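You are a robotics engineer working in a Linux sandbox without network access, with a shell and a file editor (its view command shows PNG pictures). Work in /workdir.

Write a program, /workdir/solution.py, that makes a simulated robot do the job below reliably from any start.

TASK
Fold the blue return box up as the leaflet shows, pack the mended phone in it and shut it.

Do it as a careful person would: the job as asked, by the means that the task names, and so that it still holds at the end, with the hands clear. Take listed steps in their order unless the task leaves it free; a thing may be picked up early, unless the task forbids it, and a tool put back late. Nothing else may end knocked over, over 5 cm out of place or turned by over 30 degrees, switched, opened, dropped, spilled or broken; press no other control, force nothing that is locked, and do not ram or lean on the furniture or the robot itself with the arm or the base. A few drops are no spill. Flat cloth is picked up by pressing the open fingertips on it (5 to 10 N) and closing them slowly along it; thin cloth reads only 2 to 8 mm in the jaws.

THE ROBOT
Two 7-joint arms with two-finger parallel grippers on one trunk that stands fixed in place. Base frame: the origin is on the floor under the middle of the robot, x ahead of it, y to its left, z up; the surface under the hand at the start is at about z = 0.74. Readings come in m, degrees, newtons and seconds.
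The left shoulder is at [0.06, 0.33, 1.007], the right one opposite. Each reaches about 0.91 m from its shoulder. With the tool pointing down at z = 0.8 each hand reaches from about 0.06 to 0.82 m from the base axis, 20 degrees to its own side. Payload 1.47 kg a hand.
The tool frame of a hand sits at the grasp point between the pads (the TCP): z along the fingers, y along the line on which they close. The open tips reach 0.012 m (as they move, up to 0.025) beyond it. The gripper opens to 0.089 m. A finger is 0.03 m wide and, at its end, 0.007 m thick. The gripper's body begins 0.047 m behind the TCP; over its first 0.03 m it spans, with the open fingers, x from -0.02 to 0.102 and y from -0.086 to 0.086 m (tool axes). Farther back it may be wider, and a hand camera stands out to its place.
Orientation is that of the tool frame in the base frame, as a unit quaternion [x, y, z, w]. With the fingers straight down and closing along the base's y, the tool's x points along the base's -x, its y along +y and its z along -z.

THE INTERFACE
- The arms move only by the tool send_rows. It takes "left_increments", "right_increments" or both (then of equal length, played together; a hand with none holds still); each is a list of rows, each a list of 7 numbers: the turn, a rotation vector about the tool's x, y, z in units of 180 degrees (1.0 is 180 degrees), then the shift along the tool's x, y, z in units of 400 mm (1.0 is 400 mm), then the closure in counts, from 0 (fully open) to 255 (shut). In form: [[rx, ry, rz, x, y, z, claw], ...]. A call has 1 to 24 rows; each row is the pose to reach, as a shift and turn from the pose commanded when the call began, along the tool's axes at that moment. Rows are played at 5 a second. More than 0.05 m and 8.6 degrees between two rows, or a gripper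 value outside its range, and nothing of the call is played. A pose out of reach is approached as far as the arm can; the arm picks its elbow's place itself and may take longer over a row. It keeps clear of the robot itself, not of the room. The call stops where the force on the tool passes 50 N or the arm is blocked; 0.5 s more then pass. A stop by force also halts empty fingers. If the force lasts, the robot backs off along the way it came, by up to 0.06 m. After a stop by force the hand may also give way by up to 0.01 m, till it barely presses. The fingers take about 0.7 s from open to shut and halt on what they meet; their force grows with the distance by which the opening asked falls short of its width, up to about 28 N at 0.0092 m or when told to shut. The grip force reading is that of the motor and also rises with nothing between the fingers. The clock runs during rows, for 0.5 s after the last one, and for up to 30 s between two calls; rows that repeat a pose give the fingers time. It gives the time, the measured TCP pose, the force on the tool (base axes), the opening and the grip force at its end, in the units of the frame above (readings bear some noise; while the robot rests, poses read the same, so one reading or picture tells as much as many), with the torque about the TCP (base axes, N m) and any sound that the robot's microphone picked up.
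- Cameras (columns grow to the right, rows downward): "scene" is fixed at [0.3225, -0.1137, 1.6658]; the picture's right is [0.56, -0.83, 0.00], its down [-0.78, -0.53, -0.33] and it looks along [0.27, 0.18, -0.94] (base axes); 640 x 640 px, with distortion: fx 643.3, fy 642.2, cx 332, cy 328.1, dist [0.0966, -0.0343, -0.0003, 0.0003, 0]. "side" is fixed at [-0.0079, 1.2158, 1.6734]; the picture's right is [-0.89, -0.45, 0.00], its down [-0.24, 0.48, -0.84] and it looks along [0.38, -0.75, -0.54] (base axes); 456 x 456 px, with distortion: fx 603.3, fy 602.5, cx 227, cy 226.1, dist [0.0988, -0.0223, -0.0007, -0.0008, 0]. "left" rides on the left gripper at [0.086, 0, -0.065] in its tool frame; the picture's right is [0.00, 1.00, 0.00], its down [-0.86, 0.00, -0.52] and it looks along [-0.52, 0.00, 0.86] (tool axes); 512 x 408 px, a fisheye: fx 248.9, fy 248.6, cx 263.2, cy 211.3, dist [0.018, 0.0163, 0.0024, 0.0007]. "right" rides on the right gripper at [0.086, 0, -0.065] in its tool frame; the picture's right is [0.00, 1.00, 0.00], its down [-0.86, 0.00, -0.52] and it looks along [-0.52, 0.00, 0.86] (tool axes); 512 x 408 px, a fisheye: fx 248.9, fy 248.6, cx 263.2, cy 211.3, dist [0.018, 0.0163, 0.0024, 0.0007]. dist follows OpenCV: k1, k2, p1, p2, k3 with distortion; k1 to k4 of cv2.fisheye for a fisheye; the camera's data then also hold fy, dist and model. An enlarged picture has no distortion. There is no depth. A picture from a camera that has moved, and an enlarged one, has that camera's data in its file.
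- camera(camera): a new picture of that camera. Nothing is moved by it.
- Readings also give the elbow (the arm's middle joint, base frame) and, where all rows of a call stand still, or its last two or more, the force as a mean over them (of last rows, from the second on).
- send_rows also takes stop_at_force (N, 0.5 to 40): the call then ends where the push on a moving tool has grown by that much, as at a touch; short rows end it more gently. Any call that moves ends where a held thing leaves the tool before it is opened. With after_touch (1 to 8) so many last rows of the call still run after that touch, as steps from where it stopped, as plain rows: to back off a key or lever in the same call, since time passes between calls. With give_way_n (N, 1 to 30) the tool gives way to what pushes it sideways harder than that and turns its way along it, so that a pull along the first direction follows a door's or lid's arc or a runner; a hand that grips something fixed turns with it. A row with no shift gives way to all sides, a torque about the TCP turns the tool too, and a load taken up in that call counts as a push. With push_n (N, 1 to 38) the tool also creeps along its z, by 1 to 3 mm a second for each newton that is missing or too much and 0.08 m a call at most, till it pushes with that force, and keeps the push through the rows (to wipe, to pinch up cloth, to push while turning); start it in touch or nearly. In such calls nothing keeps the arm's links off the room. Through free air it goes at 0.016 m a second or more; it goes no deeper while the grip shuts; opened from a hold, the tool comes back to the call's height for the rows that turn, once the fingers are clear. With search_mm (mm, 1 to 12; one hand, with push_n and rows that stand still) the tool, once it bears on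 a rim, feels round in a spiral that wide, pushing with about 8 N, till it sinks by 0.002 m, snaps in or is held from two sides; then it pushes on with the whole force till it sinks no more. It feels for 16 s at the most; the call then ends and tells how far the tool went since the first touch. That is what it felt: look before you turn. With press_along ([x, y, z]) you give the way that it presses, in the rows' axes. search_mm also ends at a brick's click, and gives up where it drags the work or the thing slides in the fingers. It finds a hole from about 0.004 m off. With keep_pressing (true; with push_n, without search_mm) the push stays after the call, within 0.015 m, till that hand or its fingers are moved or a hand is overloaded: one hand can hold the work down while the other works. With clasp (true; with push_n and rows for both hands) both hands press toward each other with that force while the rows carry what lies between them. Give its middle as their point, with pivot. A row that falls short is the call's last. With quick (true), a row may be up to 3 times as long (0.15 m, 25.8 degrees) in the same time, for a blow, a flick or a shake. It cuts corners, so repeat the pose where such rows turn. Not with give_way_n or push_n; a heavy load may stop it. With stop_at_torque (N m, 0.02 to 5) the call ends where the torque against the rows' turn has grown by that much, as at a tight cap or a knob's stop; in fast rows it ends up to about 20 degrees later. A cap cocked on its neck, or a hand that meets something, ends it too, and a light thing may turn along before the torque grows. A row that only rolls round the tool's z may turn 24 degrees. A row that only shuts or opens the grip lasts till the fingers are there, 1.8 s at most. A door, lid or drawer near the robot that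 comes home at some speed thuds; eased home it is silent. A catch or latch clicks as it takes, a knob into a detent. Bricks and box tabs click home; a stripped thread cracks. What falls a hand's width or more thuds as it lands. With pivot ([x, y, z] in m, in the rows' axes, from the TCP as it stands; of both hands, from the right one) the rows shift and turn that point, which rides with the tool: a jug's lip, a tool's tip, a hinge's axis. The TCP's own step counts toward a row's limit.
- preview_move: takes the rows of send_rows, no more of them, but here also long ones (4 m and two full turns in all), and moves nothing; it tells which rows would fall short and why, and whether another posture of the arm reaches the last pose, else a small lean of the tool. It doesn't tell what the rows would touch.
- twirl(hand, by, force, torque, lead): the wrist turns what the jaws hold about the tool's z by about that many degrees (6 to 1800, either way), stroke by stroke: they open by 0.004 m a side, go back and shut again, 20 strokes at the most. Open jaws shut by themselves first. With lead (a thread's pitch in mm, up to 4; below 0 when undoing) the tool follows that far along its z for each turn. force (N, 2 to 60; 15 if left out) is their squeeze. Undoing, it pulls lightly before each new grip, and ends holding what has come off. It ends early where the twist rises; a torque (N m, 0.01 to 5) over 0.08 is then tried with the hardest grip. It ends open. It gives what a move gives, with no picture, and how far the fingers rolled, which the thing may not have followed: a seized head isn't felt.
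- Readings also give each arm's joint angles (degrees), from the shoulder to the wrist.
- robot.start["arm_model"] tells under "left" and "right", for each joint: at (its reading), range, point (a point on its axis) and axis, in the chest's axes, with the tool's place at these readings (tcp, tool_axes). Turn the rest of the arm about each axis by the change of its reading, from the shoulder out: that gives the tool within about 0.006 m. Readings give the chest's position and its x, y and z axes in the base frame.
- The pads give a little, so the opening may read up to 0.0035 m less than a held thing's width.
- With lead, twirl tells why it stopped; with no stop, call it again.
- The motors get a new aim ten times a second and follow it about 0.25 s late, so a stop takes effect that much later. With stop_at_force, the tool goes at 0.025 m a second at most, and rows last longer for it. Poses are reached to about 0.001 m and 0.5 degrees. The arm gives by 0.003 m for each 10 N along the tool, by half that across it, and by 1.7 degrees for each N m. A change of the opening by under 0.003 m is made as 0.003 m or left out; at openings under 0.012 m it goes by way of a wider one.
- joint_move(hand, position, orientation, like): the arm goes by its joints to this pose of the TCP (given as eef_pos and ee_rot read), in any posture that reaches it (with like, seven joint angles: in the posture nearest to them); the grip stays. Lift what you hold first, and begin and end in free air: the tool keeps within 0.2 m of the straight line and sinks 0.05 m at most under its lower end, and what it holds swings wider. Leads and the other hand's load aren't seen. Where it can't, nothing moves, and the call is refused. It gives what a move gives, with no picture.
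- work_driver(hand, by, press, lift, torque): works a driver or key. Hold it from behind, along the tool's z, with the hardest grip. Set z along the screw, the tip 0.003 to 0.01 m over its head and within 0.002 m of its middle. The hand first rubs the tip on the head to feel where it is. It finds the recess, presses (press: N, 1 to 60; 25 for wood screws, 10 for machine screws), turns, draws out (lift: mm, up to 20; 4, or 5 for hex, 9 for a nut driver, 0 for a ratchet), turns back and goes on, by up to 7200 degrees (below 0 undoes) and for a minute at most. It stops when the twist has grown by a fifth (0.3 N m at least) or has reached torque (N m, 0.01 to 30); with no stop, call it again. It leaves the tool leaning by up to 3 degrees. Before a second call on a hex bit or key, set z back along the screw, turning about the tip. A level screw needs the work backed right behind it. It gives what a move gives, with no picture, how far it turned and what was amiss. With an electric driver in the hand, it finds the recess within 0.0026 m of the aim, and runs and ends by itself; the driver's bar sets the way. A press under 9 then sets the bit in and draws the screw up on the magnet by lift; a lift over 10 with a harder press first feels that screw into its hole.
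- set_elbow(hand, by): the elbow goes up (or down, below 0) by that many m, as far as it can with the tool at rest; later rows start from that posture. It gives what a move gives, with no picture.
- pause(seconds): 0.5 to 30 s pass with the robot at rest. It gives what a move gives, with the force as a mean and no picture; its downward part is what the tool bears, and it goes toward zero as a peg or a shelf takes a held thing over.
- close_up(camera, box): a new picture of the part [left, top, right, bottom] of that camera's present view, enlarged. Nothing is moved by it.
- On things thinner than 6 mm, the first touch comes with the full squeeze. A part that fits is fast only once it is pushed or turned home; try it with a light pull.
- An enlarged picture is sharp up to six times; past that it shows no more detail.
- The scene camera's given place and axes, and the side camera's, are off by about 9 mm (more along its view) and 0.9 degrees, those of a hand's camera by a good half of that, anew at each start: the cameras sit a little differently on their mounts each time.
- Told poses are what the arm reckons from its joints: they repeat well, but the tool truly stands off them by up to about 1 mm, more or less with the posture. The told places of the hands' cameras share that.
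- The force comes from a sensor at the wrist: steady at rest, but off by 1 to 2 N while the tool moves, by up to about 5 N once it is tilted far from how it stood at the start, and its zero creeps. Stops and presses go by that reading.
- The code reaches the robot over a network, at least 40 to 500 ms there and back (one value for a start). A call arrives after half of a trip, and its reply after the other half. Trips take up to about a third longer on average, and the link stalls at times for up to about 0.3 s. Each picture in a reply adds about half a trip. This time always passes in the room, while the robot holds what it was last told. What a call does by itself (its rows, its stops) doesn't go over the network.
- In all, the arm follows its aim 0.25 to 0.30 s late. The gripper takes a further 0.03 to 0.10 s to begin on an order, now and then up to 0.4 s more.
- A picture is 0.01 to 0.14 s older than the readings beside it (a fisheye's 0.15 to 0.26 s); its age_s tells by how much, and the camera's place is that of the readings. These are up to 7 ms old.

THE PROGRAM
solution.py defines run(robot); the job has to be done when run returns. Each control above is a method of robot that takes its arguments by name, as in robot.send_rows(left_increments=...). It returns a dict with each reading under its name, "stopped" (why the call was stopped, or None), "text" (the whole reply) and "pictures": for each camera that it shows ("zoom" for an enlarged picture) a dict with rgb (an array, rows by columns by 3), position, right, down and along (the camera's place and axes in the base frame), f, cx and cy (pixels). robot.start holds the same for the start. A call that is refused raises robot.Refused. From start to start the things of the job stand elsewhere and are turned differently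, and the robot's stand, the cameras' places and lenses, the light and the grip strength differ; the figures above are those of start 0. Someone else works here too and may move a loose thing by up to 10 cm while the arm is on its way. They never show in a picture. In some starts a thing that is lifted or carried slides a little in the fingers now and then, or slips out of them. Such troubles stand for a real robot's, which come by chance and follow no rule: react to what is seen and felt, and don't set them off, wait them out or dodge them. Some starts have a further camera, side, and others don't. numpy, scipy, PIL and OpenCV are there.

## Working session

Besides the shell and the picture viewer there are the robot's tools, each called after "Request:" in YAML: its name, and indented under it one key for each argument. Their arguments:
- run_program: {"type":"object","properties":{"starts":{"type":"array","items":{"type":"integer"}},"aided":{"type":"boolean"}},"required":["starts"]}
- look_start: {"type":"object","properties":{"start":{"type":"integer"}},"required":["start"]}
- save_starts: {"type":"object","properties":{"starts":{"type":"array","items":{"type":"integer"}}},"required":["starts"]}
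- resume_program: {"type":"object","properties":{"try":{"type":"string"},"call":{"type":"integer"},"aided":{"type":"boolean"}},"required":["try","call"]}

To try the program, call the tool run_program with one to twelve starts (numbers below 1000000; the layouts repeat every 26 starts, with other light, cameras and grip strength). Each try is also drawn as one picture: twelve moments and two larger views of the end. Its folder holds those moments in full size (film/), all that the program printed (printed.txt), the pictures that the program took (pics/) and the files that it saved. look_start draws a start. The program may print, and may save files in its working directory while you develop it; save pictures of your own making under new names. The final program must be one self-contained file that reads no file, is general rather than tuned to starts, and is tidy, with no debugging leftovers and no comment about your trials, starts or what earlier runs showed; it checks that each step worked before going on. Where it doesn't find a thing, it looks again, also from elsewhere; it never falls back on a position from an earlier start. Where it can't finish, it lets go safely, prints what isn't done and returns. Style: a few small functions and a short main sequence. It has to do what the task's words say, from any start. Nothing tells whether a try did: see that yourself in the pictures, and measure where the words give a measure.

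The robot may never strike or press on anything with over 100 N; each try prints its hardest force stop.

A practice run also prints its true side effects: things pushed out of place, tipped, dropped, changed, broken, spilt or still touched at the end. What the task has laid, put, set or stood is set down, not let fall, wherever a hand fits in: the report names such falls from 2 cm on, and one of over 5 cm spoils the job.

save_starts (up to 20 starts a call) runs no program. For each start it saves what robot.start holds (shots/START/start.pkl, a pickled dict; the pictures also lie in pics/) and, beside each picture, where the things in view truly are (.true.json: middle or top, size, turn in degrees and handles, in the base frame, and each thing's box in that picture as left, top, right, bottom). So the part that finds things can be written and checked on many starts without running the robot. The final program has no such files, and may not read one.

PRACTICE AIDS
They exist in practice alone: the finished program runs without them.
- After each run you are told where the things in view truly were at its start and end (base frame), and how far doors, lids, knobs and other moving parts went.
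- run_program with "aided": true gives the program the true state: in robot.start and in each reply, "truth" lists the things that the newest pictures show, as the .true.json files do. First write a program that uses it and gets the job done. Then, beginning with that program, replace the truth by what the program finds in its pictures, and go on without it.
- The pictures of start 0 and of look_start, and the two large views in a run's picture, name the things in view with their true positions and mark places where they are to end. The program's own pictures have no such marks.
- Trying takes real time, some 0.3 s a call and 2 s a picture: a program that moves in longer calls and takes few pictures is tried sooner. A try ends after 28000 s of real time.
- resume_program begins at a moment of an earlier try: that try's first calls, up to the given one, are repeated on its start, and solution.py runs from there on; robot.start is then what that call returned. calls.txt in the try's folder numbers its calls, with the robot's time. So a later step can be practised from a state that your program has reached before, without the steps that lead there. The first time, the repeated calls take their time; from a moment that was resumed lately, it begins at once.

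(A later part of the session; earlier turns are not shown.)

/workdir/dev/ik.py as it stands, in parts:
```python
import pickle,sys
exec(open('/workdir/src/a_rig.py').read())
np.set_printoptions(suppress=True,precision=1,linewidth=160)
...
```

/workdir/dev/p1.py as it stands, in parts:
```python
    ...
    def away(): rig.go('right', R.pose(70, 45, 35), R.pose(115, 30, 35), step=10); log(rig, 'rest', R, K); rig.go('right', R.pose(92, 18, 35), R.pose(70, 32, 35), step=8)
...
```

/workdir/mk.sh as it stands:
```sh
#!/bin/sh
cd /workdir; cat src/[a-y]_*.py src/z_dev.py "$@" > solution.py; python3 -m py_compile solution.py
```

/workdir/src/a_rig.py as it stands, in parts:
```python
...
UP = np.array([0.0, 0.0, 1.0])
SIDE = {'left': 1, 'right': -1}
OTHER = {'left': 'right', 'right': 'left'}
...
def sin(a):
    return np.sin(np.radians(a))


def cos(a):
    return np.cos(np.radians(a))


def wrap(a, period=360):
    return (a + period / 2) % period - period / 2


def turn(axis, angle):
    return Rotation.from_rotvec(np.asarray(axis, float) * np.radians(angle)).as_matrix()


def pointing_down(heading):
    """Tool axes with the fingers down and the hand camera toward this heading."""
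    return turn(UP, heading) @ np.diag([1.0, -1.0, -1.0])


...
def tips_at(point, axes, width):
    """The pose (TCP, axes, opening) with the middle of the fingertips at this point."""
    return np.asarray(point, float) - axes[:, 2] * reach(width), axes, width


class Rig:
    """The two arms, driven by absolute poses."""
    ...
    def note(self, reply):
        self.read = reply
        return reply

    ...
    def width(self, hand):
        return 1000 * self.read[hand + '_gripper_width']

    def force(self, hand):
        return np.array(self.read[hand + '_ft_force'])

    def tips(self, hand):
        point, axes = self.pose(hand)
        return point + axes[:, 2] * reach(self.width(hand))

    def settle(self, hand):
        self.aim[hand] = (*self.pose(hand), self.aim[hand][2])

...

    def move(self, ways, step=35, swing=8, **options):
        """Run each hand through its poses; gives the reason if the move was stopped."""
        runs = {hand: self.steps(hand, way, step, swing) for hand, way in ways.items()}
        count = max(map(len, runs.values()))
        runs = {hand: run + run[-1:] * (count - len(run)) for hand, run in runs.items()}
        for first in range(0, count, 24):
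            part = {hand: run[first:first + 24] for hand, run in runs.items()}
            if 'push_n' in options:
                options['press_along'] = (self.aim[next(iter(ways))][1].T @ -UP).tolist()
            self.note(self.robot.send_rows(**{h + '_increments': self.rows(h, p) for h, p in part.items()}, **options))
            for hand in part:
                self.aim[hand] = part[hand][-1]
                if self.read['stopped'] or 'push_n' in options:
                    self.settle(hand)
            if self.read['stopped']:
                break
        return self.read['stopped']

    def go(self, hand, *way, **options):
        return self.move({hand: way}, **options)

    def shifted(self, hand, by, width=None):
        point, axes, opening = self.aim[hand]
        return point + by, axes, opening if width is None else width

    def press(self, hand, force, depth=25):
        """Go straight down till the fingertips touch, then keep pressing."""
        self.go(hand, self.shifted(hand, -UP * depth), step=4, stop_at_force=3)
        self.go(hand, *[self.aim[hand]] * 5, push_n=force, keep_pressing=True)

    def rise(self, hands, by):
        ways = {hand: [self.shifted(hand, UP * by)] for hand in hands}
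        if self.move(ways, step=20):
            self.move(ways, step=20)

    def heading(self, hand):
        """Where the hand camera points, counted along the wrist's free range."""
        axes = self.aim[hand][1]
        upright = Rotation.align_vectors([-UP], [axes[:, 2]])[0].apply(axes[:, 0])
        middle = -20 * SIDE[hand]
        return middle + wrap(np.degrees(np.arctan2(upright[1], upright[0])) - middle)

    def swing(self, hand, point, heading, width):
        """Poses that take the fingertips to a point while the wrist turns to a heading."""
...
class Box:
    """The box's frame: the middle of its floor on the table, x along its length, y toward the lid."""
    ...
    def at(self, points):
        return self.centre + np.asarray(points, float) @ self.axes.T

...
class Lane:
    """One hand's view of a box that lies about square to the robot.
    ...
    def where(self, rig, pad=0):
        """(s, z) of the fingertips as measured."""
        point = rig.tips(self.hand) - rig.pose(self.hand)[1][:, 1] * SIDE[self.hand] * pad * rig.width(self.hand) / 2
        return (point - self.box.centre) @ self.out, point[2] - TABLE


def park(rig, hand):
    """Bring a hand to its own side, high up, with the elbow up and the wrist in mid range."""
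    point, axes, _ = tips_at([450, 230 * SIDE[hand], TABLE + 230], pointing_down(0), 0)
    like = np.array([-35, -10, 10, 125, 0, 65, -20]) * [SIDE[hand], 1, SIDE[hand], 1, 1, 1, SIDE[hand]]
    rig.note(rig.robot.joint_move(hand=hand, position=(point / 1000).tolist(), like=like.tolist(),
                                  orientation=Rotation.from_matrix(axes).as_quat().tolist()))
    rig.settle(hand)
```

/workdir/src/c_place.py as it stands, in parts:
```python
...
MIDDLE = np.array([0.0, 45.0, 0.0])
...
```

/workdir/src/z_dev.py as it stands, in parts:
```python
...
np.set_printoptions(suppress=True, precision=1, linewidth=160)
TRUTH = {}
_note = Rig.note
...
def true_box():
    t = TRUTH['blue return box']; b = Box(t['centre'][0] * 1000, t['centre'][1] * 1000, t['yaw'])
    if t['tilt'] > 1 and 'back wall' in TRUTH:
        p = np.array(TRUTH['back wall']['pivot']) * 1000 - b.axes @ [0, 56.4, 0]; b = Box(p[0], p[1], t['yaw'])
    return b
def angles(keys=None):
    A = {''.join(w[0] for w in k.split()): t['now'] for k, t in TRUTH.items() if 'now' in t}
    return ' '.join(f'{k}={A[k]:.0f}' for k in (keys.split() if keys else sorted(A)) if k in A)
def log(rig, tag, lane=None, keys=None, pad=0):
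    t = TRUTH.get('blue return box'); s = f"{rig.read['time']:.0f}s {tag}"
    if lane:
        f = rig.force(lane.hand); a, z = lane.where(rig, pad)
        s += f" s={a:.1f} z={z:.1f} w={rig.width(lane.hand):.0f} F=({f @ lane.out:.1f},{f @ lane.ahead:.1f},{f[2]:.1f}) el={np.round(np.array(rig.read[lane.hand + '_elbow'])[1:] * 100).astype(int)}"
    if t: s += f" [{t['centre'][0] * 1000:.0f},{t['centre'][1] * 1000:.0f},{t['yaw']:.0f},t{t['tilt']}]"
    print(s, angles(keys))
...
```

```bash
cd /workdir; cat > src/d_fold.py <<'EOF'
def hold(rig, lane, s, force=16, lean=30, v=None):
    """Keep the card pressed on the table with shut fingertips."""
    hand = lane.hand
    rig.go(hand, lane.pose(s, 70, lean, v=v), lane.pose(s, 9, lean, v=v))
    toward = np.array([60, 330 * SIDE[hand], 0]) - rig.tips(hand) * [1, 1, 0]
    along = 0.4 * toward / np.linalg.norm(toward) - UP
    rig.go(hand, *[rig.aim[hand]] * 9, push_n=force, keep_pressing=True, along=along)


def raise_edge(rig, lane, hinge, edge, force, width=60, angle=60):
    """Catch a flat panel's edge with one finger pad and swing it up; gives the force felt at the top."""
    hand = lane.hand

    def pad(s, z, lean=9):
        return lane.pose(s, z, lean, width, 1)

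    rig.go(hand, pad(edge + 8, 60), pad(edge + 8, 8), step=25)
    rig.go(hand, *[rig.aim[hand]] * 2)
    zero = rig.force(hand)
    rig.go(hand, pad(edge + 8, -6), step=3, stop_at_force=2)
    s, z = edge - force / 2, lane.where(rig, 1)[1]
    for _ in range(10):
        rig.go(hand, *[pad(s, z)] * 3, step=4)
        felt = rig.force(hand) - zero
        if felt @ lane.out > force - 1 + 0.5 * max(felt[2], 0):
            break
        s -= np.clip((force - felt @ lane.out) * 0.7, 1, 3.5)
        z += np.clip((felt[2] - 0.5) * 0.4, -0.3, 1)
    log(rig, 'caught', lane, K, 1)
    length, give = edge - hinge, edge - s
    for part in ((4, 8, 12), (16, 20, 25), (30, 40), (50, angle)):
        rig.go(hand, *[pad(hinge + length * cos(a) - give * np.interp(a, [20, 60], [1, 0.4]), z + length * sin(a) * np.interp(a, [25, 60], [1, 0.6]),
                           np.interp(a, [15, 60], [9, 20])) for a in part], step=6)
        log(rig, 'lift', lane, K, 1)
    top = length * sin(angle)
    rig.go(hand, pad(edge + 5, top * 0.6, 20), pad(edge + 5, top + 15, 20), step=15)


def push_over(rig, lane, hinge, edge, radius, angle, lean=35):
    """Slip the shut fingertips under a raised panel and push it over to this angle."""
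    def pose(a):
        return lane.pose(hinge + radius * cos(a) + 1.5 * sin(a) + 6.5 * cos(lean),
                         1.5 + radius * sin(a) - 1.5 * cos(a) - 6.5 * sin(lean), lean)

    rig.go(lane.hand, lane.pose(edge + 22, 55, lean), lane.pose(edge + 20, 6, lean), step=20)
    log(rig, 'rest', lane, K)
    rig.go(lane.hand, lane.pose(hinge + radius + 4, 6, lean), *[pose(a) for a in np.linspace(45, angle, 9)], step=8)
    log(rig, 'over', lane, K)


def back_off(rig, lane, hinge, edge, lean=35):
    length = edge - hinge
    rig.go(lane.hand, lane.pose(hinge + 5, length * 0.8, lean), lane.pose(hinge + 40, length * 0.8, lean), lane.pose(hinge + 50, 70, lean), step=15)
    log(rig, 'off', lane, K)


EOF
python3 - <<'EOF'
s=open('/workdir/src/a_rig.py').read()
s=s.replace("def move(self, ways, step=35, swing=8, **options):","def move(self, ways, step=35, swing=8, along=-UP, **options):")
s=s.replace("[1].T @ -UP).tolist()","[1].T @ along).tolist()")
open('/workdir/src/a_rig.py','w').write(s)
s=open('/workdir/src/z_dev.py').read()
s=s.replace("TRUTH = {}","TRUTH = {}; K = 'x'")
open('/workdir/src/z_dev.py','w').write(s)
EOF
cat > dev/w1.py <<'EOF'
def run(robot):
    global K
    rig = Rig(robot); K = 'llw rlw'
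    for h in SIDE: park(rig, h)
    for h, ang, wait in (('left', 155, 10), ('right', 175, 0)):
        box = true_box(); W, H = Lane(box, h, 176), Lane(box, OTHER[h], 165)
        rig.go(h, W.pose(150, 80, 20))
        hold(rig, H, 15); log(rig, 'hold', H, K)
        raise_edge(rig, W, 87, 128, 7)
        push_over(rig, W, 87, 128, 30, ang, 30)
        if wait: rig.note(robot.pause(seconds=wait))
        back_off(rig, W, 87, 128, 30)
        rig.rise([H.hand], 70); log(rig, 'done', H, K)
EOF
./mk.sh dev/w1.py
```

```text
(no output)
```

Request:
run_program:
  starts: [6]
  aided: true

```text
start 6: the program ran to its end; ended at 85 s after 39 calls; force stops 0; side effects: none; picture: runs/028_start6/film.png
truly, at the start (base frame, m): blue return box middle [0.458, 0.104, 0.741], turned -96.0 degrees; mended phone middle [0.56, -0.242, 0.748], turned 41.0 degrees; blue return box inside top [0.462, 0.104, 0.743], turned -96.0 degrees; blue return box left inner wall middle [0.475, 0.28, 0.741], turned to 0.0 degrees (shut 90.0, open 0.0); blue return box left wall top middle [0.473, 0.253, 0.741], turned to 0.0 degrees (shut 90.0, open 0.0); blue return box left outer wall middle [0.47, 0.226, 0.741], turned to 0.0 degrees (shut 90.0, open 0.0); blue return box left back ear middle [0.548, 0.215, 0.741], turned to 0.0 degrees (shut 90.0, open 0.0); blue return box right inner wall middle [0.44, -0.072, 0.741], turned to 0.0 degrees (shut 90.0, open 0.0); blue return box left front ear middle [0.391, 0.231, 0.741], turned to -0.0 degrees (shut 90.0, open 0.0); blue return box left lid wing middle [0.629, 0.192, 0.741], turned to 0.0 degrees (shut 90.0, open 0.0); blue return box right wall top middle [0.443, -0.045, 0.741], turned to 0.0 degrees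 (shut 90.0, open 0.0); blue return box right outer wall middle [0.445, -0.018, 0.741], turned to 0.0 degrees (shut 90.0, open 0.0); blue return box back wall middle [0.538, 0.096, 0.741], turned to -0.0 degrees (shut 90.0, open 0.0); blue return box right front ear middle [0.367, -0.007, 0.741], turned to -0.0 degrees (shut 90.0, open 0.0); blue return box right back ear middle [0.525, -0.022, 0.741], turned to 0.0 degrees (shut 90.0, open 0.0); blue return box front wall middle [0.378, 0.112, 0.741], turned to 0.0 degrees (shut 90.0, open 0.0)
truly, at the end (base frame, m): blue return box middle [0.455, 0.118, 0.742], turned -95.0 degrees; mended phone middle [0.56, -0.242, 0.748], turned 41.0 degrees; blue return box inside top [0.459, 0.117, 0.743], turned -95.0 degrees; blue return box lid middle [0.614, 0.104, 0.741], turned to 0.0 degrees (shut 90.0, open 0.0); blue return box left lid wing middle [0.623, 0.19, 0.759], turned to 91.2 degrees (shut 90.0, open 0.0); blue return box right lid wing middle [0.607, 0.0, 0.742], turned to 0.2 degrees (shut 90.0, open 0.0); blue return box tuck flap middle [0.689, 0.098, 0.742], turned to 0.5 degrees (shut 90.0, open 0.0); blue return box back wall middle [0.535, 0.111, 0.742], turned to -0.0 degrees (shut 90.0, open 0.0); blue return box right back ear middle [0.524, -0.008, 0.742], turned to 0.1 degrees (shut 90.0, open 0.0); blue return box left back ear middle [0.544, 0.23, 0.742], turned to 1.3 degrees (shut 90.0, open 0.0); blue return box right inner wall middle [0.44, -0.058, 0.742], turned to -0.0 degrees (shut 90.0, open 0.0); blue return box right wall top middle [0.442, -0.032, 0.742], turned to -0.0 degrees (shut 90.0, open 0.0); blue return box right outer wall middle [0.445, -0.004, 0.742], turned to 0.0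 degrees (shut 90.0, open 0.0); blue return box left outer wall middle [0.465, 0.24, 0.742], turned to 0.8 degrees (shut 90.0, open 0.0); blue return box left wall top middle [0.468, 0.267, 0.742], turned to 0.1 degrees (shut 90.0, open 0.0); blue return box left inner wall middle [0.47, 0.294, 0.743], turned to 0.0 degrees (shut 90.0, open 0.0)
truly, parts that move: blue return box left inner wall turns from 90 (shut) to 0 (open) degrees: 0 at the start, 0 to 0 on the way, 0 at the end; blue return box left wall top turns from 90 (shut) to 0 (open) degrees: 0 at the start, 0 to 0.1 on the way, 0.1 at the end; blue return box left outer wall turns from 90 (shut) to 0 (open) degrees: 0 at the start, 0 to 0.9 on the way, 0.8 at the end; blue return box left back ear turns from 90 (shut) to 0 (open) degrees: 0 at the start, 0 to 1.4 on the way, 1.3 at the end; blue return box right inner wall turns from 90 (shut) to 0 (open) degrees: 0 at the start, 0 to 0 on the way, -0 at the end; blue return box left front ear turns from 90 (shut) to 0 (open) degrees: -0 at the start, -0 to -0 on the way, -0 at the end; blue return box left lid wing turns from 90 (shut) to 0 (open) degrees: 0 at the start, 0 to 153.3 on the way, 91.2 at the end; blue return box right wall top turns from 90 (shut) to 0 (open) degrees: 0 at the start, 0 to 0 on the way, -0 at the end
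17s hold s=17.2 z=3.7 w=0 F=(0.2,0.2,16.7) el=[-21 117] [458,104,-96,t0] llw=0 rlw=0
26s caught s=125.9 z=1.2 w=62 F=(6.6,-1.4,0.4) el=[ 34 119] [458,104,-96,t0] llw=0 rlw=0
27s lift s=124.4 z=9.0 w=61 F=(6.3,0.2,-0.8) el=[ 34 120] [458,104,-96,t0] llw=12 rlw=0
28s lift s=120.7 z=18.6 w=61 F=(5.3,0.1,0.0) el=[ 34 120] [458,104,-96,t0] llw=27 rlw=0
29s lift s=117.8 z=23.9 w=61 F=(5.0,-0.1,0.7) el=[ 35 120] [458,104,-96,t0] llw=35 rlw=0
30s lift s=113.7 z=26.8 w=62 F=(9.9,-2.6,4.9) el=[ 36 120] [459,103,-96,t0] llw=40 rlw=0
34s rest s=148.1 z=5.8 w=0 F=(0.1,0.5,0.6) el=[ 42 117] [459,103,-96,t0] llw=15 rlw=0
37s over s=65.3 z=13.3 w=0 F=(1.7,-0.3,3.1) el=[ 38 118] [459,103,-96,t0] llw=153 rlw=0
50s off s=137.4 z=69.9 w=0 F=(0.6,0.1,0.2) el=[ 41 120] [459,103,-96,t0] llw=91 rlw=0
52s done s=20.1 z=57.8 w=0 F=(0.3,0.0,-0.8) el=[-22 120] [456,103,-96,t0] llw=91 rlw=0
58s hold s=18.3 z=9.9 w=0 F=(1.8,-0.3,17.8) el=[ 36 118] [457,103,-96,t0] llw=87 rlw=0
67s caught s=127.2 z=1.3 w=62 F=(9.8,-2.9,6.8) el=[-20 118] [457,102,-96,t0] llw=87 rlw=-0
68s lift s=125.9 z=5.2 w=62 F=(7.8,0.3,-0.4) el=[-20 118] [457,103,-96,t0] llw=88 rlw=6
70s lift s=116.9 z=16.1 w=60 F=(0.0,-0.2,-0.1) el=[-20 118] [457,117,-95,t0] llw=128 rlw=0
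71s lift s=112.9 z=20.9 w=60 F=(0.2,-0.4,-0.2) el=[-21 119] [457,117,-95,t0] llw=128 rlw=0
72s lift s=105.2 z=20.6 w=60 F=(0.0,-0.2,-0.4) el=[-22 119] [457,117,-95,t0] llw=128 rlw=0
76s rest s=148.9 z=4.8 w=0 F=(0.2,0.6,0.3) el=[-28 121] [457,117,-95,t0] llw=128 rlw=0
81s over s=63.4 z=4.6 w=0 F=(1.4,0.0,3.6) el=[-24 118] [457,117,-95,t0] llw=128 rlw=0
83s off s=138.3 z=67.9 w=0 F=(0.3,-0.2,0.0) el=[-27 123] [457,117,-95,t0] llw=128 rlw=0
85s done s=19.0 z=63.3 w=0 F=(0.3,-0.1,0.3) el=[ 37 121] [455,118,-95,t0] llw=91 rlw=0
```

```bash
cd /workdir; cat > src/d_fold.py <<'EOF'
def hold(rig, lane, s, force=16, lean=30, v=None, above=9):
    """Keep the card pressed on the table with shut fingertips."""
    hand = lane.hand
    rig.go(hand, lane.pose(s, 75, lean, v=v), lane.pose(s, above, lean, v=v))
    toward = np.array([60, 330 * SIDE[hand], 0]) - rig.tips(hand) * [1, 1, 0]
    if above > 9:
        rig.go(hand, *[rig.aim[hand]] * 8, push_n=force / 2)
    rig.go(hand, *[rig.aim[hand]] * 9, push_n=force, keep_pressing=True, along=0.4 * toward / np.linalg.norm(toward) - UP)
    log(rig, 'hold', lane, K)


def raise_edge(rig, lane, hinge, edge, force, angle):
    """Catch a flat panel's edge with one finger pad and swing it up, so that it stays a little raised."""
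    hand = lane.hand

    def pad(s, z, lean=9):
        return lane.pose(s, z, lean, 30, 1)

    rig.go(hand, pad(edge + 8, 60), pad(edge + 8, 8), step=25)
    rig.go(hand, *[rig.aim[hand]] * 2)
    zero = rig.force(hand)
    rig.go(hand, pad(edge + 8, -6), step=3, stop_at_force=2)
    s, z = edge - force / 2, lane.where(rig, 1)[1]
    for _ in range(10):
        rig.go(hand, *[pad(s, z)] * 3, step=4)
        felt = rig.force(hand) - zero
        if felt @ lane.out > force - 1 + 0.5 * max(felt[2], 0):
            break
        s -= np.clip((force - felt @ lane.out) * 0.7, 1, 3.5)
        z += np.clip((felt[2] - 0.5) * 0.4, -0.3, 1)
    log(rig, 'caught', lane, K, 1)
    radius = s - hinge
    rig.go(hand, *[pad(hinge + radius * cos(a), z + (edge - hinge) * sin(a), 9 + 0.4 * a) for a in np.linspace(0, angle, 21)[1:]], step=10)
    log(rig, 'lifted', lane, K, 1)
    s, z = lane.where(rig, 1)
    rig.go(hand, pad(s + 20, z + 12, 30), lane.pose(edge + 25, max(z + 12, 50), 35), step=15)


def slip_under(rig, lane, edge, depth=8, lean=35):
    """Put the shut fingertips under a raised edge."""
    rig.go(lane.hand, lane.pose(edge + 25, 55, lean), lane.pose(edge + 20, 6, lean), step=20)
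    log(rig, 'rest', lane, K)
    rig.go(lane.hand, lane.pose(edge - depth, 6, lean), step=8)


def behind(lane, hinge, radius, angle, lean=35):
    """The pose in which the shut fingertips bear on the outside of a panel that stands at this angle."""
    return lane.pose(hinge + radius * cos(angle) + 1.5 * sin(angle) + 6.5 * cos(lean),
                     1.5 + radius * sin(angle) - 1.5 * cos(angle) - 6.5 * sin(lean), lean)


def crease(rig, lane, hinge, radius, angle, seconds):
    """Push a panel over from beneath, let the fold set, and back away."""
    rig.go(lane.hand, *[behind(lane, hinge, radius, a) for a in np.linspace(35, angle, 10)], step=10)
    log(rig, 'over', lane, K)
    if seconds:
        rig.note(rig.robot.pause(seconds=seconds))
    rig.go(lane.hand, behind(lane, hinge, radius, (90 + angle) / 2), behind(lane, hinge, radius, 90), lane.pose(hinge + 1.6 * radius, radius, 35),
           lane.pose(hinge + 1.8 * radius, radius + 45, 30), step=15)
    log(rig, 'off', lane, K)


def swivel(rig, hand, box, grip, heading, goal):
    """Pinch an upright panel at this point of the box, and slide and turn the box to the goal."""
    by = wrap(goal.yaw - box.yaw)
    rig.go(hand, *rig.swing(hand, box.at(grip) + 55 * UP, heading, 45))
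    rig.go(hand, tips_at(box.at(grip), pointing_down(heading), 45), step=20)
    rig.go(hand, tips_at(box.at(grip), pointing_down(heading), 0))
    log(rig, f'pinched {rig.width(hand):.1f}', None, K)
    way = []
    for k in np.linspace(0, 1, 13)[1:]:
        point = box.at(MIDDLE) * (1 - k) + goal.at(MIDDLE) * k + turn(UP, box.yaw + k * by) @ (grip - MIDDLE)
        way.append(tips_at(point, pointing_down(heading + k * by), 0))
    rig.go(hand, *way, step=25)
    rig.go(hand, tips_at(point, pointing_down(heading + by), 45))
    rig.rise([hand], 65)
    log(rig, 'swivelled', None, K)


def crease_wings(rig, box):
    for hand in SIDE:
        work, other = Lane(box, hand, 176), Lane(box, OTHER[hand], 165)
        rig.go(hand, work.pose(150, 80, 20))
        hold(rig, other, 15, lean=17)
        raise_edge(rig, work, 87, 128, 7, 50)
        slip_under(rig, work, 128)
        crease(rig, work, 87, 30, 150, 10)
        rig.rise([other.hand], 70)


def raise_front(rig, box):
    left, right = Lane(box, 'left', -32), Lane(box, 'right', -32)
    rig.go('right', *rig.swing('right', box.at((-32, -125, 80)), left.skew, 0))
    hold(rig, left, 82, 20, 15)
    raise_edge(rig, right, -56.4, 104.5, 6, 44)
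    slip_under(rig, right, 104.5, 10)
    rig.rise(['left'], 45)
    hold(rig, left, -8, 18, 35, above=25)
    crease(rig, right, 56.4, 35, 130, 20)


def crease_flap(rig, box):
    left, right = Lane(box, 'left', -25), Lane(box, 'right', -25)
    rig.rise(['left'], 75)
    rig.go('left', left.pose(120, 110, 30), left.pose(285, 100, 35))
    hold(rig, right, 5, 10, 5, above=25)
    slip_under(rig, left, 260, 10)
    rig.rise(['right'], 90)
    rig.go('right', right.pose(-160, 100, 35))
    hold(rig, right, -160, 18, 35, above=30)
    crease(rig, left, 214.3, 33, 135, 0)
    rig.rise(['right'], 90)


def raise_back(rig, box):
    left, right = Lane(box, 'left', -15), Lane(box, 'right', -15)
    rig.go('right', right.pose(15, 100, 5))
    hold(rig, right, 15, 14, 5, above=25)
    slip_under(rig, left, 214.3, 25)
    rig.go('left', *[behind(left, 56.4, 125, a) for a in np.linspace(10, 80, 9)], step=15)
    log(rig, 'lid up', left, K)
    rig.go('left', behind(left, 56.4, 125, 50), left.pose(210, 70, 45), step=20)
    log(rig, 'off', left, K)
    rig.rise(['right'], 75)
    rig.move({'right': [right.pose(110, 80, 20), right.pose(100, 28, 58), right.pose(64, 28, 58)], 'left': [left.pose(150, 40, 50)]}, step=20)
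    log(rig, 'brace', right, K)
    for a in (60, 75, 90, 105, 118, 130):
        rig.go('left', behind(left, 56.4, 65, a, 50), step=8)
        log(rig, f'squeeze {a}', left, K)
    log(rig, 'brace', right, K)
    rig.note(rig.robot.pause(seconds=20))
    rig.go('left', *[behind(left, 56.4, 65, a, 50) for a in (110, 90, 70)], left.pose(170, 60, 45), left.pose(200, 150, 20), step=15)
    rig.go('right', right.pose(110, 30, 50), right.pose(120, 90, 0))
    log(rig, 'off', left, K)


EOF
cat > dev/w1.py <<'EOF'
def run(robot):
    global K
    rig = Rig(robot); K = 'llw rlw'
    for h in SIDE: park(rig, h)
    crease_wings(rig, true_box())
    box = true_box(); rig.go('right', Lane(box, 'right').pose(220, 120))
    swivel(rig, 'left', box, np.array([-87, 176, 12]), wrap(box.yaw, 90), Box(490, 45, 0))
    box = true_box(); rig.go('left', *rig.swing('left', box.at((-32, 110, 110)), 0, 0))
    K = 'fw bw l tf'
    raise_front(rig, box)
    crease_flap(rig, true_box())
    raise_back(rig, true_box())
    log(rig, 'end')
EOF
./mk.sh dev/w1.py
```

```text
(no output)
```

Request:
run_program:
  starts: [6]
  aided: true

```text
start 6: the program ran to its end; ended at 283 s after 111 calls; force stops 0; side effects: none; picture: runs/029_start6/film.png
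truly, at the start (base frame, m): blue return box middle [0.458, 0.104, 0.741], turned -96.0 degrees; mended phone middle [0.56, -0.242, 0.748], turned 41.0 degrees; blue return box inside top [0.462, 0.104, 0.743], turned -96.0 degrees; blue return box left inner wall middle [0.475, 0.28, 0.741], turned to 0.0 degrees (shut 90.0, open 0.0); blue return box left wall top middle [0.473, 0.253, 0.741], turned to 0.0 degrees (shut 90.0, open 0.0); blue return box left outer wall middle [0.47, 0.226, 0.741], turned to 0.0 degrees (shut 90.0, open 0.0); blue return box left back ear middle [0.548, 0.215, 0.741], turned to 0.0 degrees (shut 90.0, open 0.0); blue return box right inner wall middle [0.44, -0.072, 0.741], turned to 0.0 degrees (shut 90.0, open 0.0); blue return box left front ear middle [0.391, 0.231, 0.741], turned to -0.0 degrees (shut 90.0, open 0.0); blue return box left lid wing middle [0.629, 0.192, 0.741], turned to 0.0 degrees (shut 90.0, open 0.0); blue return box right wall top middle [0.443, -0.045, 0.741], turned to 0.0 degrees (shut 90.0, open 0.0); blue return box right outer wall middle [0.445, -0.018, 0.741], turned to 0.0 degrees (shut 90.0, open 0.0); blue return box back wall middle [0.538, 0.096, 0.741], turned to -0.0 degrees (shut 90.0, open 0.0); blue return box right front ear middle [0.367, -0.007, 0.741], turned to -0.0 degrees (shut 90.0, open 0.0); blue return box right back ear middle [0.525, -0.022, 0.741], turned to 0.0 degrees (shut 90.0, open 0.0); blue return box front wall middle [0.378, 0.112, 0.741], turned to 0.0 degrees (shut 90.0, open 0.0)
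truly, at the end (base frame, m): blue return box middle [0.433, 0.102, 0.741], turned -76.0 degrees; mended phone middle [0.56, -0.242, 0.748], turned 41.0 degrees; blue return box inside top [0.437, 0.103, 0.743], turned -76.0 degrees; blue return box right outer wall middle [0.462, -0.017, 0.742], turned to 0.0 degrees (shut 90.0, open 0.0); blue return box right wall top middle [0.468, -0.043, 0.742], turned to 0.0 degrees (shut 90.0, open 0.0); blue return box right inner wall middle [0.475, -0.069, 0.742], turned to -0.0 degrees (shut 90.0, open 0.0); blue return box right front ear middle [0.384, -0.032, 0.742], turned to 0.0 degrees (shut 90.0, open 0.0); blue return box right back ear middle [0.538, 0.005, 0.742], turned to 0.1 degrees (shut 90.0, open 0.0); blue return box left inner wall middle [0.391, 0.274, 0.742], turned to 0.3 degrees (shut 90.0, open 0.0); blue return box front wall middle [0.355, 0.083, 0.742], turned to 0.1 degrees (shut 90.0, open 0.0); blue return box left wall top middle [0.397, 0.248, 0.742], turned to -0.4 degrees (shut 90.0, open 0.0); blue return box back wall middle [0.511, 0.121, 0.742], turned to 0.0 degrees (shut 90.0, open 0.0); blue return box left outer wall middle [0.404, 0.221, 0.742], turned to 0.1 degrees (shut 90.0, open 0.0); blue return box left front ear middle [0.328, 0.2, 0.742], turned to 0.1 degrees (shut 90.0, open 0.0); blue return box right lid wing middle [0.61, 0.056, 0.759], turned to 90.8 degrees (shut 90.0, open 0.0); blue return box left back ear middle [0.482, 0.237, 0.742], turned to 0.2 degrees (shut 90.0, open 0.0)
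truly, parts that move: blue return box left inner wall turns from 90 (shut) to 0 (open) degrees: 0 at the start, 0 to 0.8 on the way, 0.3 at the end; blue return box left wall top turns from 90 (shut) to 0 (open) degrees: 0 at the start, -0.6 to 0 on the way, -0.4 at the end; blue return box left outer wall turns from 90 (shut) to 0 (open) degrees: 0 at the start, -0.1 to 0.1 on the way, 0.1 at the end; blue return box left back ear turns from 90 (shut) to 0 (open) degrees: 0 at the start, 0 to 0.2 on the way, 0.2 at the end; blue return box right inner wall turns from 90 (shut) to 0 (open) degrees: 0 at the start, 0 to 0 on the way, -0 at the end; blue return box left front ear turns from 90 (shut) to 0 (open) degrees: -0 at the start, -0 to 0.1 on the way, 0.1 at the end; blue return box left lid wing turns from 90 (shut) to 0 (open) degrees: 0 at the start, 0 to 0.1 on the way, 0 at the end; blue return box right wall top turns from 90 (shut) to 0 (open) degrees: 0 at the start, 0 to 0 on the way, 0 at the end
l=[ 30 130] [435,102,-76,t0] fw=0 bw=-0 l=0 tf=0
149s caught s=70.3 z=3.9 w=30 F=(-0.3,-0.2,0.9) el=[-24 125] [435,102,-76,t0] fw=0 bw=-0 l=0 tf=0
153s lifted s=32.4 z=116.5 w=30 F=(0.2,-0.1,-0.1) el=[-28 128] [435,102,-76,t0] fw=0 bw=-0 l=0 tf=0
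158s rest s=124.6 z=5.7 w=0 F=(0.1,-0.0,0.3) el=[-30 126] [435,102,-76,t0] fw=0 bw=-0 l=0 tf=0
167s hold s=-6.1 z=3.8 w=0 F=(2.0,-3.8,20.8) el=[ 28 129] [434,103,-76,t0] fw=0 bw=-0 l=0 tf=0
170s over s=40.4 z=25.7 w=0 F=(0.1,-0.4,0.5) el=[-27 126] [434,103,-76,t0] fw=0 bw=-0 l=0 tf=0
193s off s=119.6 z=79.6 w=0 F=(-0.1,-0.1,0.2) el=[-30 129] [434,103,-76,t0] fw=0 bw=-0 l=-0 tf=0
204s hold s=6.1 z=2.5 w=0 F=(1.1,-1.8,11.3) el=[-21 123] [434,104,-76,t0] fw=0 bw=-0 l=0 tf=0
206s rest s=283.0 z=2.4 w=0 F=(-0.0,-1.1,4.8) el=[ 36 130] [434,104,-76,t0] fw=0 bw=-0 l=0 tf=0
218s hold s=-159.1 z=4.2 w=0 F=(1.5,-0.9,19.9) el=[-19 118] [434,104,-77,t0] fw=0 bw=-0 l=0 tf=0
220s over s=200.1 z=16.1 w=0 F=(0.2,0.7,0.4) el=[ 34 130] [434,104,-77,t0] fw=0 bw=-0 l=0 tf=0
223s off s=274.9 z=73.8 w=0 F=(0.2,0.3,0.4) el=[ 34 130] [434,104,-77,t0] fw=0 bw=-0 l=-0 tf=0
232s hold s=18.4 z=2.2 w=0 F=(1.2,-3.2,16.5) el=[-21 124] [434,103,-76,t0] fw=0 bw=-0 l=0 tf=0
234s rest s=237.1 z=2.4 w=0 F=(0.4,-2.3,7.8) el=[ 35 130] [434,103,-76,t0] fw=0 bw=-0 l=0 tf=0
240s lid up s=85.0 z=112.5 w=0 F=(0.0,0.4,0.3) el=[ 34 130] [434,103,-76,t0] fw=0 bw=-0 l=0 tf=0
242s off s=211.8 z=64.7 w=0 F=(0.7,0.2,0.0) el=[ 35 130] [434,103,-76,t0] fw=0 bw=-0 l=-0 tf=0
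247s brace s=66.1 z=18.6 w=0 F=(0.3,-0.6,0.6) el=[-32 122] [433,102,-76,t0] fw=0 bw=0 l=-0 tf=0
249s squeeze 60 s=96.5 z=44.2 w=0 F=(0.4,0.3,0.3) el=[ 33 130] [433,102,-76,t0] fw=0 bw=0 l=-0 tf=0
250s squeeze 75 s=80.5 z=51.2 w=0 F=(0.3,0.1,0.2) el=[ 33 130] [433,102,-76,t0] fw=0 bw=0 l=-0 tf=0
252s squeeze 90 s=63.8 z=53.1 w=0 F=(0.6,0.2,0.4) el=[ 33 130] [433,102,-76,t0] fw=0 bw=0 l=-0 tf=0
253s squeeze 105 s=47.0 z=51.2 w=0 F=(0.3,0.5,0.4) el=[ 32 130] [433,102,-76,t0] fw=0 bw=0 l=-0 tf=0
254s squeeze 118 s=32.9 z=45.7 w=0 F=(0.2,0.6,0.4) el=[ 32 130] [433,102,-76,t0] fw=0 bw=0 l=-0 tf=0
255s squeeze 130 s=21.8 z=37.7 w=0 F=(0.4,0.4,0.5) el=[ 31 129] [433,102,-76,t0] fw=0 bw=0 l=-0 tf=0
255s brace s=66.5 z=18.7 w=0 F=(0.1,-0.7,0.4) el=[-32 122] [433,102,-76,t0] fw=0 bw=0 l=-0 tf=0
283s off s=200.0 z=143.8 w=0 F=(0.3,0.4,-0.1) el=[ 33 129] [433,102,-76,t0] fw=0 bw=0 l=-0 tf=0
283s end [433,102,-76,t0] bw=0 fw=0 l=-0 lbe=0 lfe=0 liw=0 llw=0 low=0 lwt=-0 rbe=0 rfe=0 riw=-0 rlw=91 row=0 rwt=0 tf=0
```

```bash
cd /workdir; head -22 runs/029_start6/printed.txt
```

```text
17s hold s=16.6 z=2.9 w=0 F=(-0.5,0.2,17.2) el=[-19 116] [458,104,-96,t0] llw=0 rlw=0
35s caught s=93.2 z=4.2 w=30 F=(0.5,0.5,1.4) el=[ 33 119] [458,104,-96,t0] llw=0 rlw=0
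40s lifted s=88.0 z=35.4 w=30 F=(0.3,-0.1,0.1) el=[ 39 119] [458,104,-96,t0] llw=0 rlw=0
43s rest s=147.4 z=5.2 w=0 F=(0.4,-0.1,0.1) el=[ 43 116] [458,104,-96,t0] llw=0 rlw=0
48s over s=67.0 z=14.0 w=0 F=(0.9,-0.2,0.3) el=[ 41 117] [458,104,-96,t0] llw=0 rlw=0
61s off s=141.0 z=74.6 w=0 F=(0.5,-0.1,0.1) el=[ 41 120] [458,104,-96,t0] llw=0 rlw=0
69s hold s=15.5 z=2.9 w=0 F=(0.3,-0.4,18.1) el=[ 33 119] [455,103,-96,t0] llw=0 rlw=0
76s caught s=128.2 z=1.0 w=32 F=(8.5,-3.3,5.3) el=[-21 118] [455,103,-96,t0] llw=0 rlw=0
81s lifted s=112.7 z=31.5 w=31 F=(5.3,-0.6,2.1) el=[-26 121] [456,103,-96,t0] llw=0 rlw=49
85s rest s=147.4 z=5.6 w=0 F=(0.5,-0.1,0.0) el=[-30 120] [456,103,-96,t0] llw=0 rlw=20
89s over s=67.7 z=13.9 w=0 F=(2.3,0.6,2.3) el=[-27 118] [456,102,-95,t0] llw=0 rlw=152
102s off s=141.0 z=74.1 w=0 F=(0.3,-0.1,0.0) el=[-29 123] [456,102,-95,t0] llw=0 rlw=91
115s pinched 0.0 [456,105,-95,t0] llw=0 rlw=91
  STOP stopped in row 6 (left hand): the held thing left the tool; the commanded pose is now the measured o
121s swivelled [435,102,-76,t0] llw=0 rlw=91
131s hold s=82.0 z=2.8 w=0 F=(1.8,-0.8,21.5) el=[ 30 130] [435,102,-76,t0] fw=0 bw=-0 l=0 tf=0
149s caught s=70.3 z=3.9 w=30 F=(-0.3,-0.2,0.9) el=[-24 125] [435,102,-76,t0] fw=0 bw=-0 l=0 tf=0
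153s lifted s=32.4 z=116.5 w=30 F=(0.2,-0.1,-0.1) el=[-28 128] [435,102,-76,t0] fw=0 bw=-0 l=0 tf=0
158s rest s=124.6 z=5.7 w=0 F=(0.1,-0.0,0.3) el=[-30 126] [435,102,-76,t0] fw=0 bw=-0 l=0 tf=0
167s hold s=-6.1 z=3.8 w=0 F=(2.0,-3.8,20.8) el=[ 28 129] [434,103,-76,t0] fw=0 bw=-0 l=0 tf=0
170s over s=40.4 z=25.7 w=0 F=(0.1,-0.4,0.5) el=[-27 126] [434,103,-76,t0] fw=0 bw=-0 l=0 tf=0
193s off s=119.6 z=79.6 w=0 F=(-0.1,-0.1,0.2) el=[-30 129] [434,103,-76,t0] fw=0 bw=-0 l=-0 tf=0
```

```bash
cd /workdir; python3 - <<'EOF'
s=open('/workdir/src/d_fold.py').read()
old=s[s.index("def raise_edge"):s.index("def slip_under")]
new='''def raise_edge(rig, lane, hinge, edge, force, angle):
    """Catch a flat panel's edge with one finger pad and swing it up, so that it stays a little raised."""
    hand = lane.hand

    def pad(s, z, lean=6):
        return lane.pose(s, z, lean, 45, 1)

    rig.go(hand, pad(edge + 8, 60), pad(edge + 8, 7), step=25)
    rig.rest(hand)
    zero, z = rig.force(hand), -1
    for _ in range(6):
        rig.go(hand, *[pad(edge + 8, z)] * 3, step=4)
        excess = (rig.force(hand) - zero)[2] - 3
        log(rig, f'table {z:.1f}', lane, K, 1)
        if abs(excess) < 1.5:
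            break
        z += excess / 2
    s = edge - force / 2
    for _ in range(6):
        rig.go(hand, *[pad(s, z)] * 3, step=3)
        felt = rig.force(hand) - zero
        missing = force + 0.3 * felt[2] - felt @ lane.out
        log(rig, f'edge {s:.1f}', lane, K, 1)
        if missing < 1:
            break
        s -= min(missing * 0.7, 3.5)
    radius, z = s - hinge, lane.where(rig, 1)[1]
    rig.go(hand, *[pad(hinge + radius * cos(a), z + (edge - hinge) * sin(a), 6 + 0.45 * a) for a in np.linspace(0, angle, 21)], step=10)
    log(rig, 'lifted', lane, K, 1)
    s, z = lane.where(rig, 1)
    rig.go(hand, pad(s + 20, z + 12, 30), lane.pose(edge + 25, max(z + 12, 50), 35), step=15)


'''
s=s.replace(old,new)
s=s.replace("""    rig.go(lane.hand, lane.pose(edge + 25, 55, lean), lane.pose(edge + 20, 6, lean), step=20)
""","""    rig.go(lane.hand, lane.pose(edge + 25, 55, lean), lane.pose(edge + 20, 18, lean), step=20)
    rig.settle(lane.hand)
    rig.go(lane.hand, lane.pose(edge + 18, 6, lean), step=10)
""")
s=s.replace("    log(rig, 'hold', lane, K)\n","    log(rig, 'hold', lane, K)\n    if 'T' not in TRUTH.get('seen', ''): print(rig.read['text'][:300], list(rig.read)); TRUTH['seen'] = 'T'\n")
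open('/workdir/src/d_fold.py','w').write(s)
s=open('/workdir/src/a_rig.py').read()
old=s[s.index("    def press(self, hand, force"):s.index("    def heading(self, hand):")]
new='''    def rest(self, hand):
        """Stand still in free air for a steady reading."""
        self.go(hand, *[self.aim[hand]] * 2)
        self.settle(hand)

    def rise(self, hands, by):
        """Lift the hands off whatever they press on."""
        ways = {hand: [self.shifted(hand, UP * by)] for hand in hands}
        for _ in range(2):
            self.move(ways, step=20)
            for hand in hands:
                self.settle(hand)

'''
s=s.replace(old,new)
open('/workdir/src/a_rig.py','w').write(s)
s=open('/workdir/src/z_dev.py').read()
s=s.replace("for k, t in TRUTH.items() if 'now' in t}","for k, t in TRUTH.items() if isinstance(t, dict) and 'now' in t}")
open('/workdir/src/z_dev.py','w').write(s)
EOF
./mk.sh dev/w1.py
```

```text
(no output)
```

Request:
run_program:
  starts: [6]
  aided: true

```text
start 6: the program ran to its end; ended at 272 s after 110 calls; force stops 0; side effects: none; picture: runs/030_start6/film.png
truly, at the start (base frame, m): blue return box middle [0.458, 0.104, 0.741], turned -96.0 degrees; mended phone middle [0.56, -0.242, 0.748], turned 41.0 degrees; blue return box inside top [0.462, 0.104, 0.743], turned -96.0 degrees; blue return box left inner wall middle [0.475, 0.28, 0.741], turned to 0.0 degrees (shut 90.0, open 0.0); blue return box left wall top middle [0.473, 0.253, 0.741], turned to 0.0 degrees (shut 90.0, open 0.0); blue return box left outer wall middle [0.47, 0.226, 0.741], turned to 0.0 degrees (shut 90.0, open 0.0); blue return box left back ear middle [0.548, 0.215, 0.741], turned to 0.0 degrees (shut 90.0,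 open 0.0); blue return box right inner wall middle [0.44, -0.072, 0.741], turned to 0.0 degrees (shut 90.0, open 0.0); blue return box left front ear middle [0.391, 0.231, 0.741], turned to -0.0 degrees (shut 90.0, open 0.0); blue return box left lid wing middle [0.629, 0.192, 0.741], turned to 0.0 degrees (shut 90.0, open 0.0); blue return box right wall top middle [0.443, -0.045, 0.741], turned to 0.0 degrees (shut 90.0, open 0.0); blue return box right outer wall middle [0.445, -0.018, 0.741], turned to 0.0 degrees (shut 90.0, open 0.0); blue return box back wall middle [0.538, 0.096, 0.741], turned to -0.0 degrees (shut 90.0, open 0.0); blue return box right front ear middle [0.367, -0.007, 0.741], turned to -0.0 degrees (shut 90.0, open 0.0); blue return box right back ear middle [0.525, -0.022, 0.741], turned to 0.0 degrees (shut 90.0, open 0.0); blue return box front wall middle [0.378, 0.112, 0.741], turned to 0.0 degrees (shut 90.0, open 0.0)
truly, at the end (base frame, m): blue return box middle [0.495, -0.004, 0.741], turned 10.0 degrees; mended phone middle [0.56, -0.242, 0.748], turned 41.0 degrees; blue return box inside top [0.495, 0.0, 0.743], turned 10.0 degrees; blue return box front wall middle [0.508, -0.073, 0.761], turned to 55.9 degrees (shut 90.0, open 0.0); blue return box tuck flap middle [0.466, 0.16, 0.865], turned to 60.7 degrees (shut 90.0, open 0.0); blue return box left front ear middle [0.391, -0.094, 0.76], turned to -0.1 degrees (shut 90.0, open 0.0); blue return box left outer wall middle [0.375, -0.026, 0.742], turned to 0.2 degrees (shut 90.0, open 0.0); blue return box lid middle [0.471, 0.129, 0.805], turned to 18.2 degrees (shut 90.0, open 0.0); blue return box left wall top middle [0.348, -0.031, 0.742], turned to -0.0 degrees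 (shut 90.0, open 0.0); blue return box back wall middle [0.481, 0.072, 0.753], turned to 29.1 degrees (shut 90.0, open 0.0); blue return box right lid wing middle [0.559, 0.134, 0.818], turned to 89.1 degrees (shut 90.0, open 0.0); blue return box right front ear middle [0.625, -0.051, 0.76], turned to 0.1 degrees (shut 90.0, open 0.0); blue return box left inner wall middle [0.322, -0.036, 0.742], turned to -0.0 degrees (shut 90.0, open 0.0); blue return box left back ear middle [0.364, 0.049, 0.753], turned to 0.4 degrees (shut 90.0, open 0.0); blue return box left lid wing middle [0.387, 0.102, 0.818], turned to 87.4 degrees (shut 90.0, open 0.0); blue return box right outer wall middle [0.616, 0.018, 0.742], turned to 0.2 degrees (shut 90.0, open 0.0)
truly, parts that move: blue return box left inner wall turns from 90 (shut) to 0 (open) degrees: 0 at the start, 0 to 0 on the way, -0 at the end; blue return box left wall top turns from 90 (shut) to 0 (open) degrees: 0 at the start, 0 to 0 on the way, -0 at the end; blue return box left outer wall turns from 90 (shut) to 0 (open) degrees: 0 at the start, 0 to 1.7 on the way, 0.2 at the end; blue return box left back ear turns from 90 (shut) to 0 (open) degrees: 0 at the start, 0 to 0.4 on the way, 0.4 at the end; blue return box right inner wall turns from 90 (shut) to 0 (open) degrees: 0 at the start, 0 to 0 on the way, -0 at the end; blue return box left front ear turns from 90 (shut) to 0 (open) degrees: -0 at the start, -0.1 to -0 on the way, -0.1 at the end; blue return box left lid wing turns from 90 (shut) to 0 (open) degrees: 0 at the start, 0 to 147.7 on the way, 87.4 at the end; blue return box right wall top turns from 90 (shut) to 0 (open) degrees: 0 at the start, 0 to 0 on the way, 0 at the end
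 el=[-25 126] [492,44,0,t0] fw=-0 bw=0 l=0 tf=0
131s edge 98.8 s=104.4 z=0.7 w=47 F=(7.5,-1.1,6.3) el=[-25 126] [492,44,0,t0] fw=-0 bw=0 l=0 tf=0
136s lifted s=58.6 z=113.0 w=46 F=(5.4,0.1,2.8) el=[-29 129] [492,60,0,t42] fw=5 bw=42 l=1 tf=0
141s rest s=122.6 z=6.7 w=0 F=(0.2,0.0,0.1) el=[-30 127] [492,45,0,t10] fw=1 bw=10 l=1 tf=0
151s hold s=-6.0 z=5.4 w=0 F=(-0.2,1.4,13.7) el=[ 29 126] [489,49,0,t1] fw=30 bw=14 l=-0 tf=0
154s over s=39.8 z=28.8 w=0 F=(4.5,-2.2,3.4) el=[-28 126] [489,50,0,t0] fw=118 bw=13 l=-0 tf=0
177s off s=119.7 z=80.2 w=0 F=(0.4,-0.2,0.2) el=[-30 129] [489,50,0,t0] fw=70 bw=13 l=-0 tf=0
188s hold s=5.4 z=2.5 w=0 F=(0.0,-1.2,11.3) el=[-22 124] [486,51,0,t0] fw=70 bw=14 l=-0 tf=0
191s rest s=278.0 z=5.9 w=0 F=(0.5,0.1,0.0) el=[ 37 127] [486,51,0,t0] fw=70 bw=14 l=-0 tf=0
203s hold s=-159.2 z=5.8 w=0 F=(-1.1,1.5,15.1) el=[-21 118] [486,50,0,t14] fw=70 bw=13 l=3 tf=27
206s over s=198.1 z=25.9 w=0 F=(3.3,0.4,4.8) el=[ 34 128] [485,49,0,t14] fw=70 bw=13 l=0 tf=123
208s off s=273.5 z=78.4 w=0 F=(0.6,0.3,0.1) el=[ 35 129] [485,49,0,t14] fw=70 bw=13 l=0 tf=61
219s hold s=14.3 z=2.5 w=0 F=(2.4,-2.1,16.2) el=[-22 124] [485,46,0,t0] fw=70 bw=14 l=0 tf=60
222s rest s=231.3 z=6.1 w=0 F=(0.3,0.4,0.4) el=[ 35 127] [485,46,0,t0] fw=70 bw=14 l=0 tf=60
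228s lid up s=85.1 z=120.9 w=0 F=(2.0,0.7,-0.8) el=[ 32 130] [486,42,0,t0] fw=70 bw=73 l=10 tf=61
230s off s=209.9 z=70.5 w=0 F=(1.0,0.6,-0.3) el=[ 35 128] [486,42,0,t0] fw=70 bw=31 l=1 tf=60
236s brace s=79.9 z=36.4 w=0 F=(23.6,-2.8,23.9) el=[-32 125] [495,53,1,t0] fw=44 bw=37 l=4 tf=76
238s squeeze 60 s=93.6 z=52.1 w=0 F=(0.9,0.5,0.2) el=[ 33 127] [493,64,-2,t23] fw=52 bw=34 l=20 tf=61
239s squeeze 75 s=78.6 z=59.1 w=0 F=(1.2,0.2,0.4) el=[ 33 128] [493,62,-2,t28] fw=57 bw=35 l=20 tf=61
240s squeeze 90 s=62.1 z=61.6 w=0 F=(1.3,0.5,0.7) el=[ 33 128] [494,57,-3,t37] fw=65 bw=34 l=19 tf=61
242s squeeze 105 s=48.7 z=62.7 w=0 F=(6.7,-0.3,5.5) el=[ 32 128] [495,51,-3,t43] fw=68 bw=33 l=19 tf=61
243s squeeze 118 s=38.2 z=60.9 w=0 F=(3.6,1.4,0.9) el=[ 32 127] [497,46,-4,t46] fw=70 bw=33 l=19 tf=61
244s squeeze 130 s=19.6 z=48.0 w=0 F=(1.2,0.4,0.3) el=[ 32 127] [497,11,10,t29] fw=68 bw=37 l=19 tf=61
244s brace s=64.8 z=28.0 w=0 F=(0.8,0.1,0.6) el=[-32 124] [497,11,10,t29] fw=68 bw=37 l=19 tf=61
271s off s=200.4 z=150.1 w=0 F=(0.1,0.0,0.2) el=[ 33 130] [495,-4,10,t0] fw=56 bw=29 l=18 tf=61
271s end [495,-4,10,t0] bw=29 fw=56 l=18 lbe=0 lfe=-0 liw=-0 llw=87 low=0 lwt=-0 rbe=0 rfe=0 riw=-0 rlw=89 row=0 rwt=0 tf=61
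```

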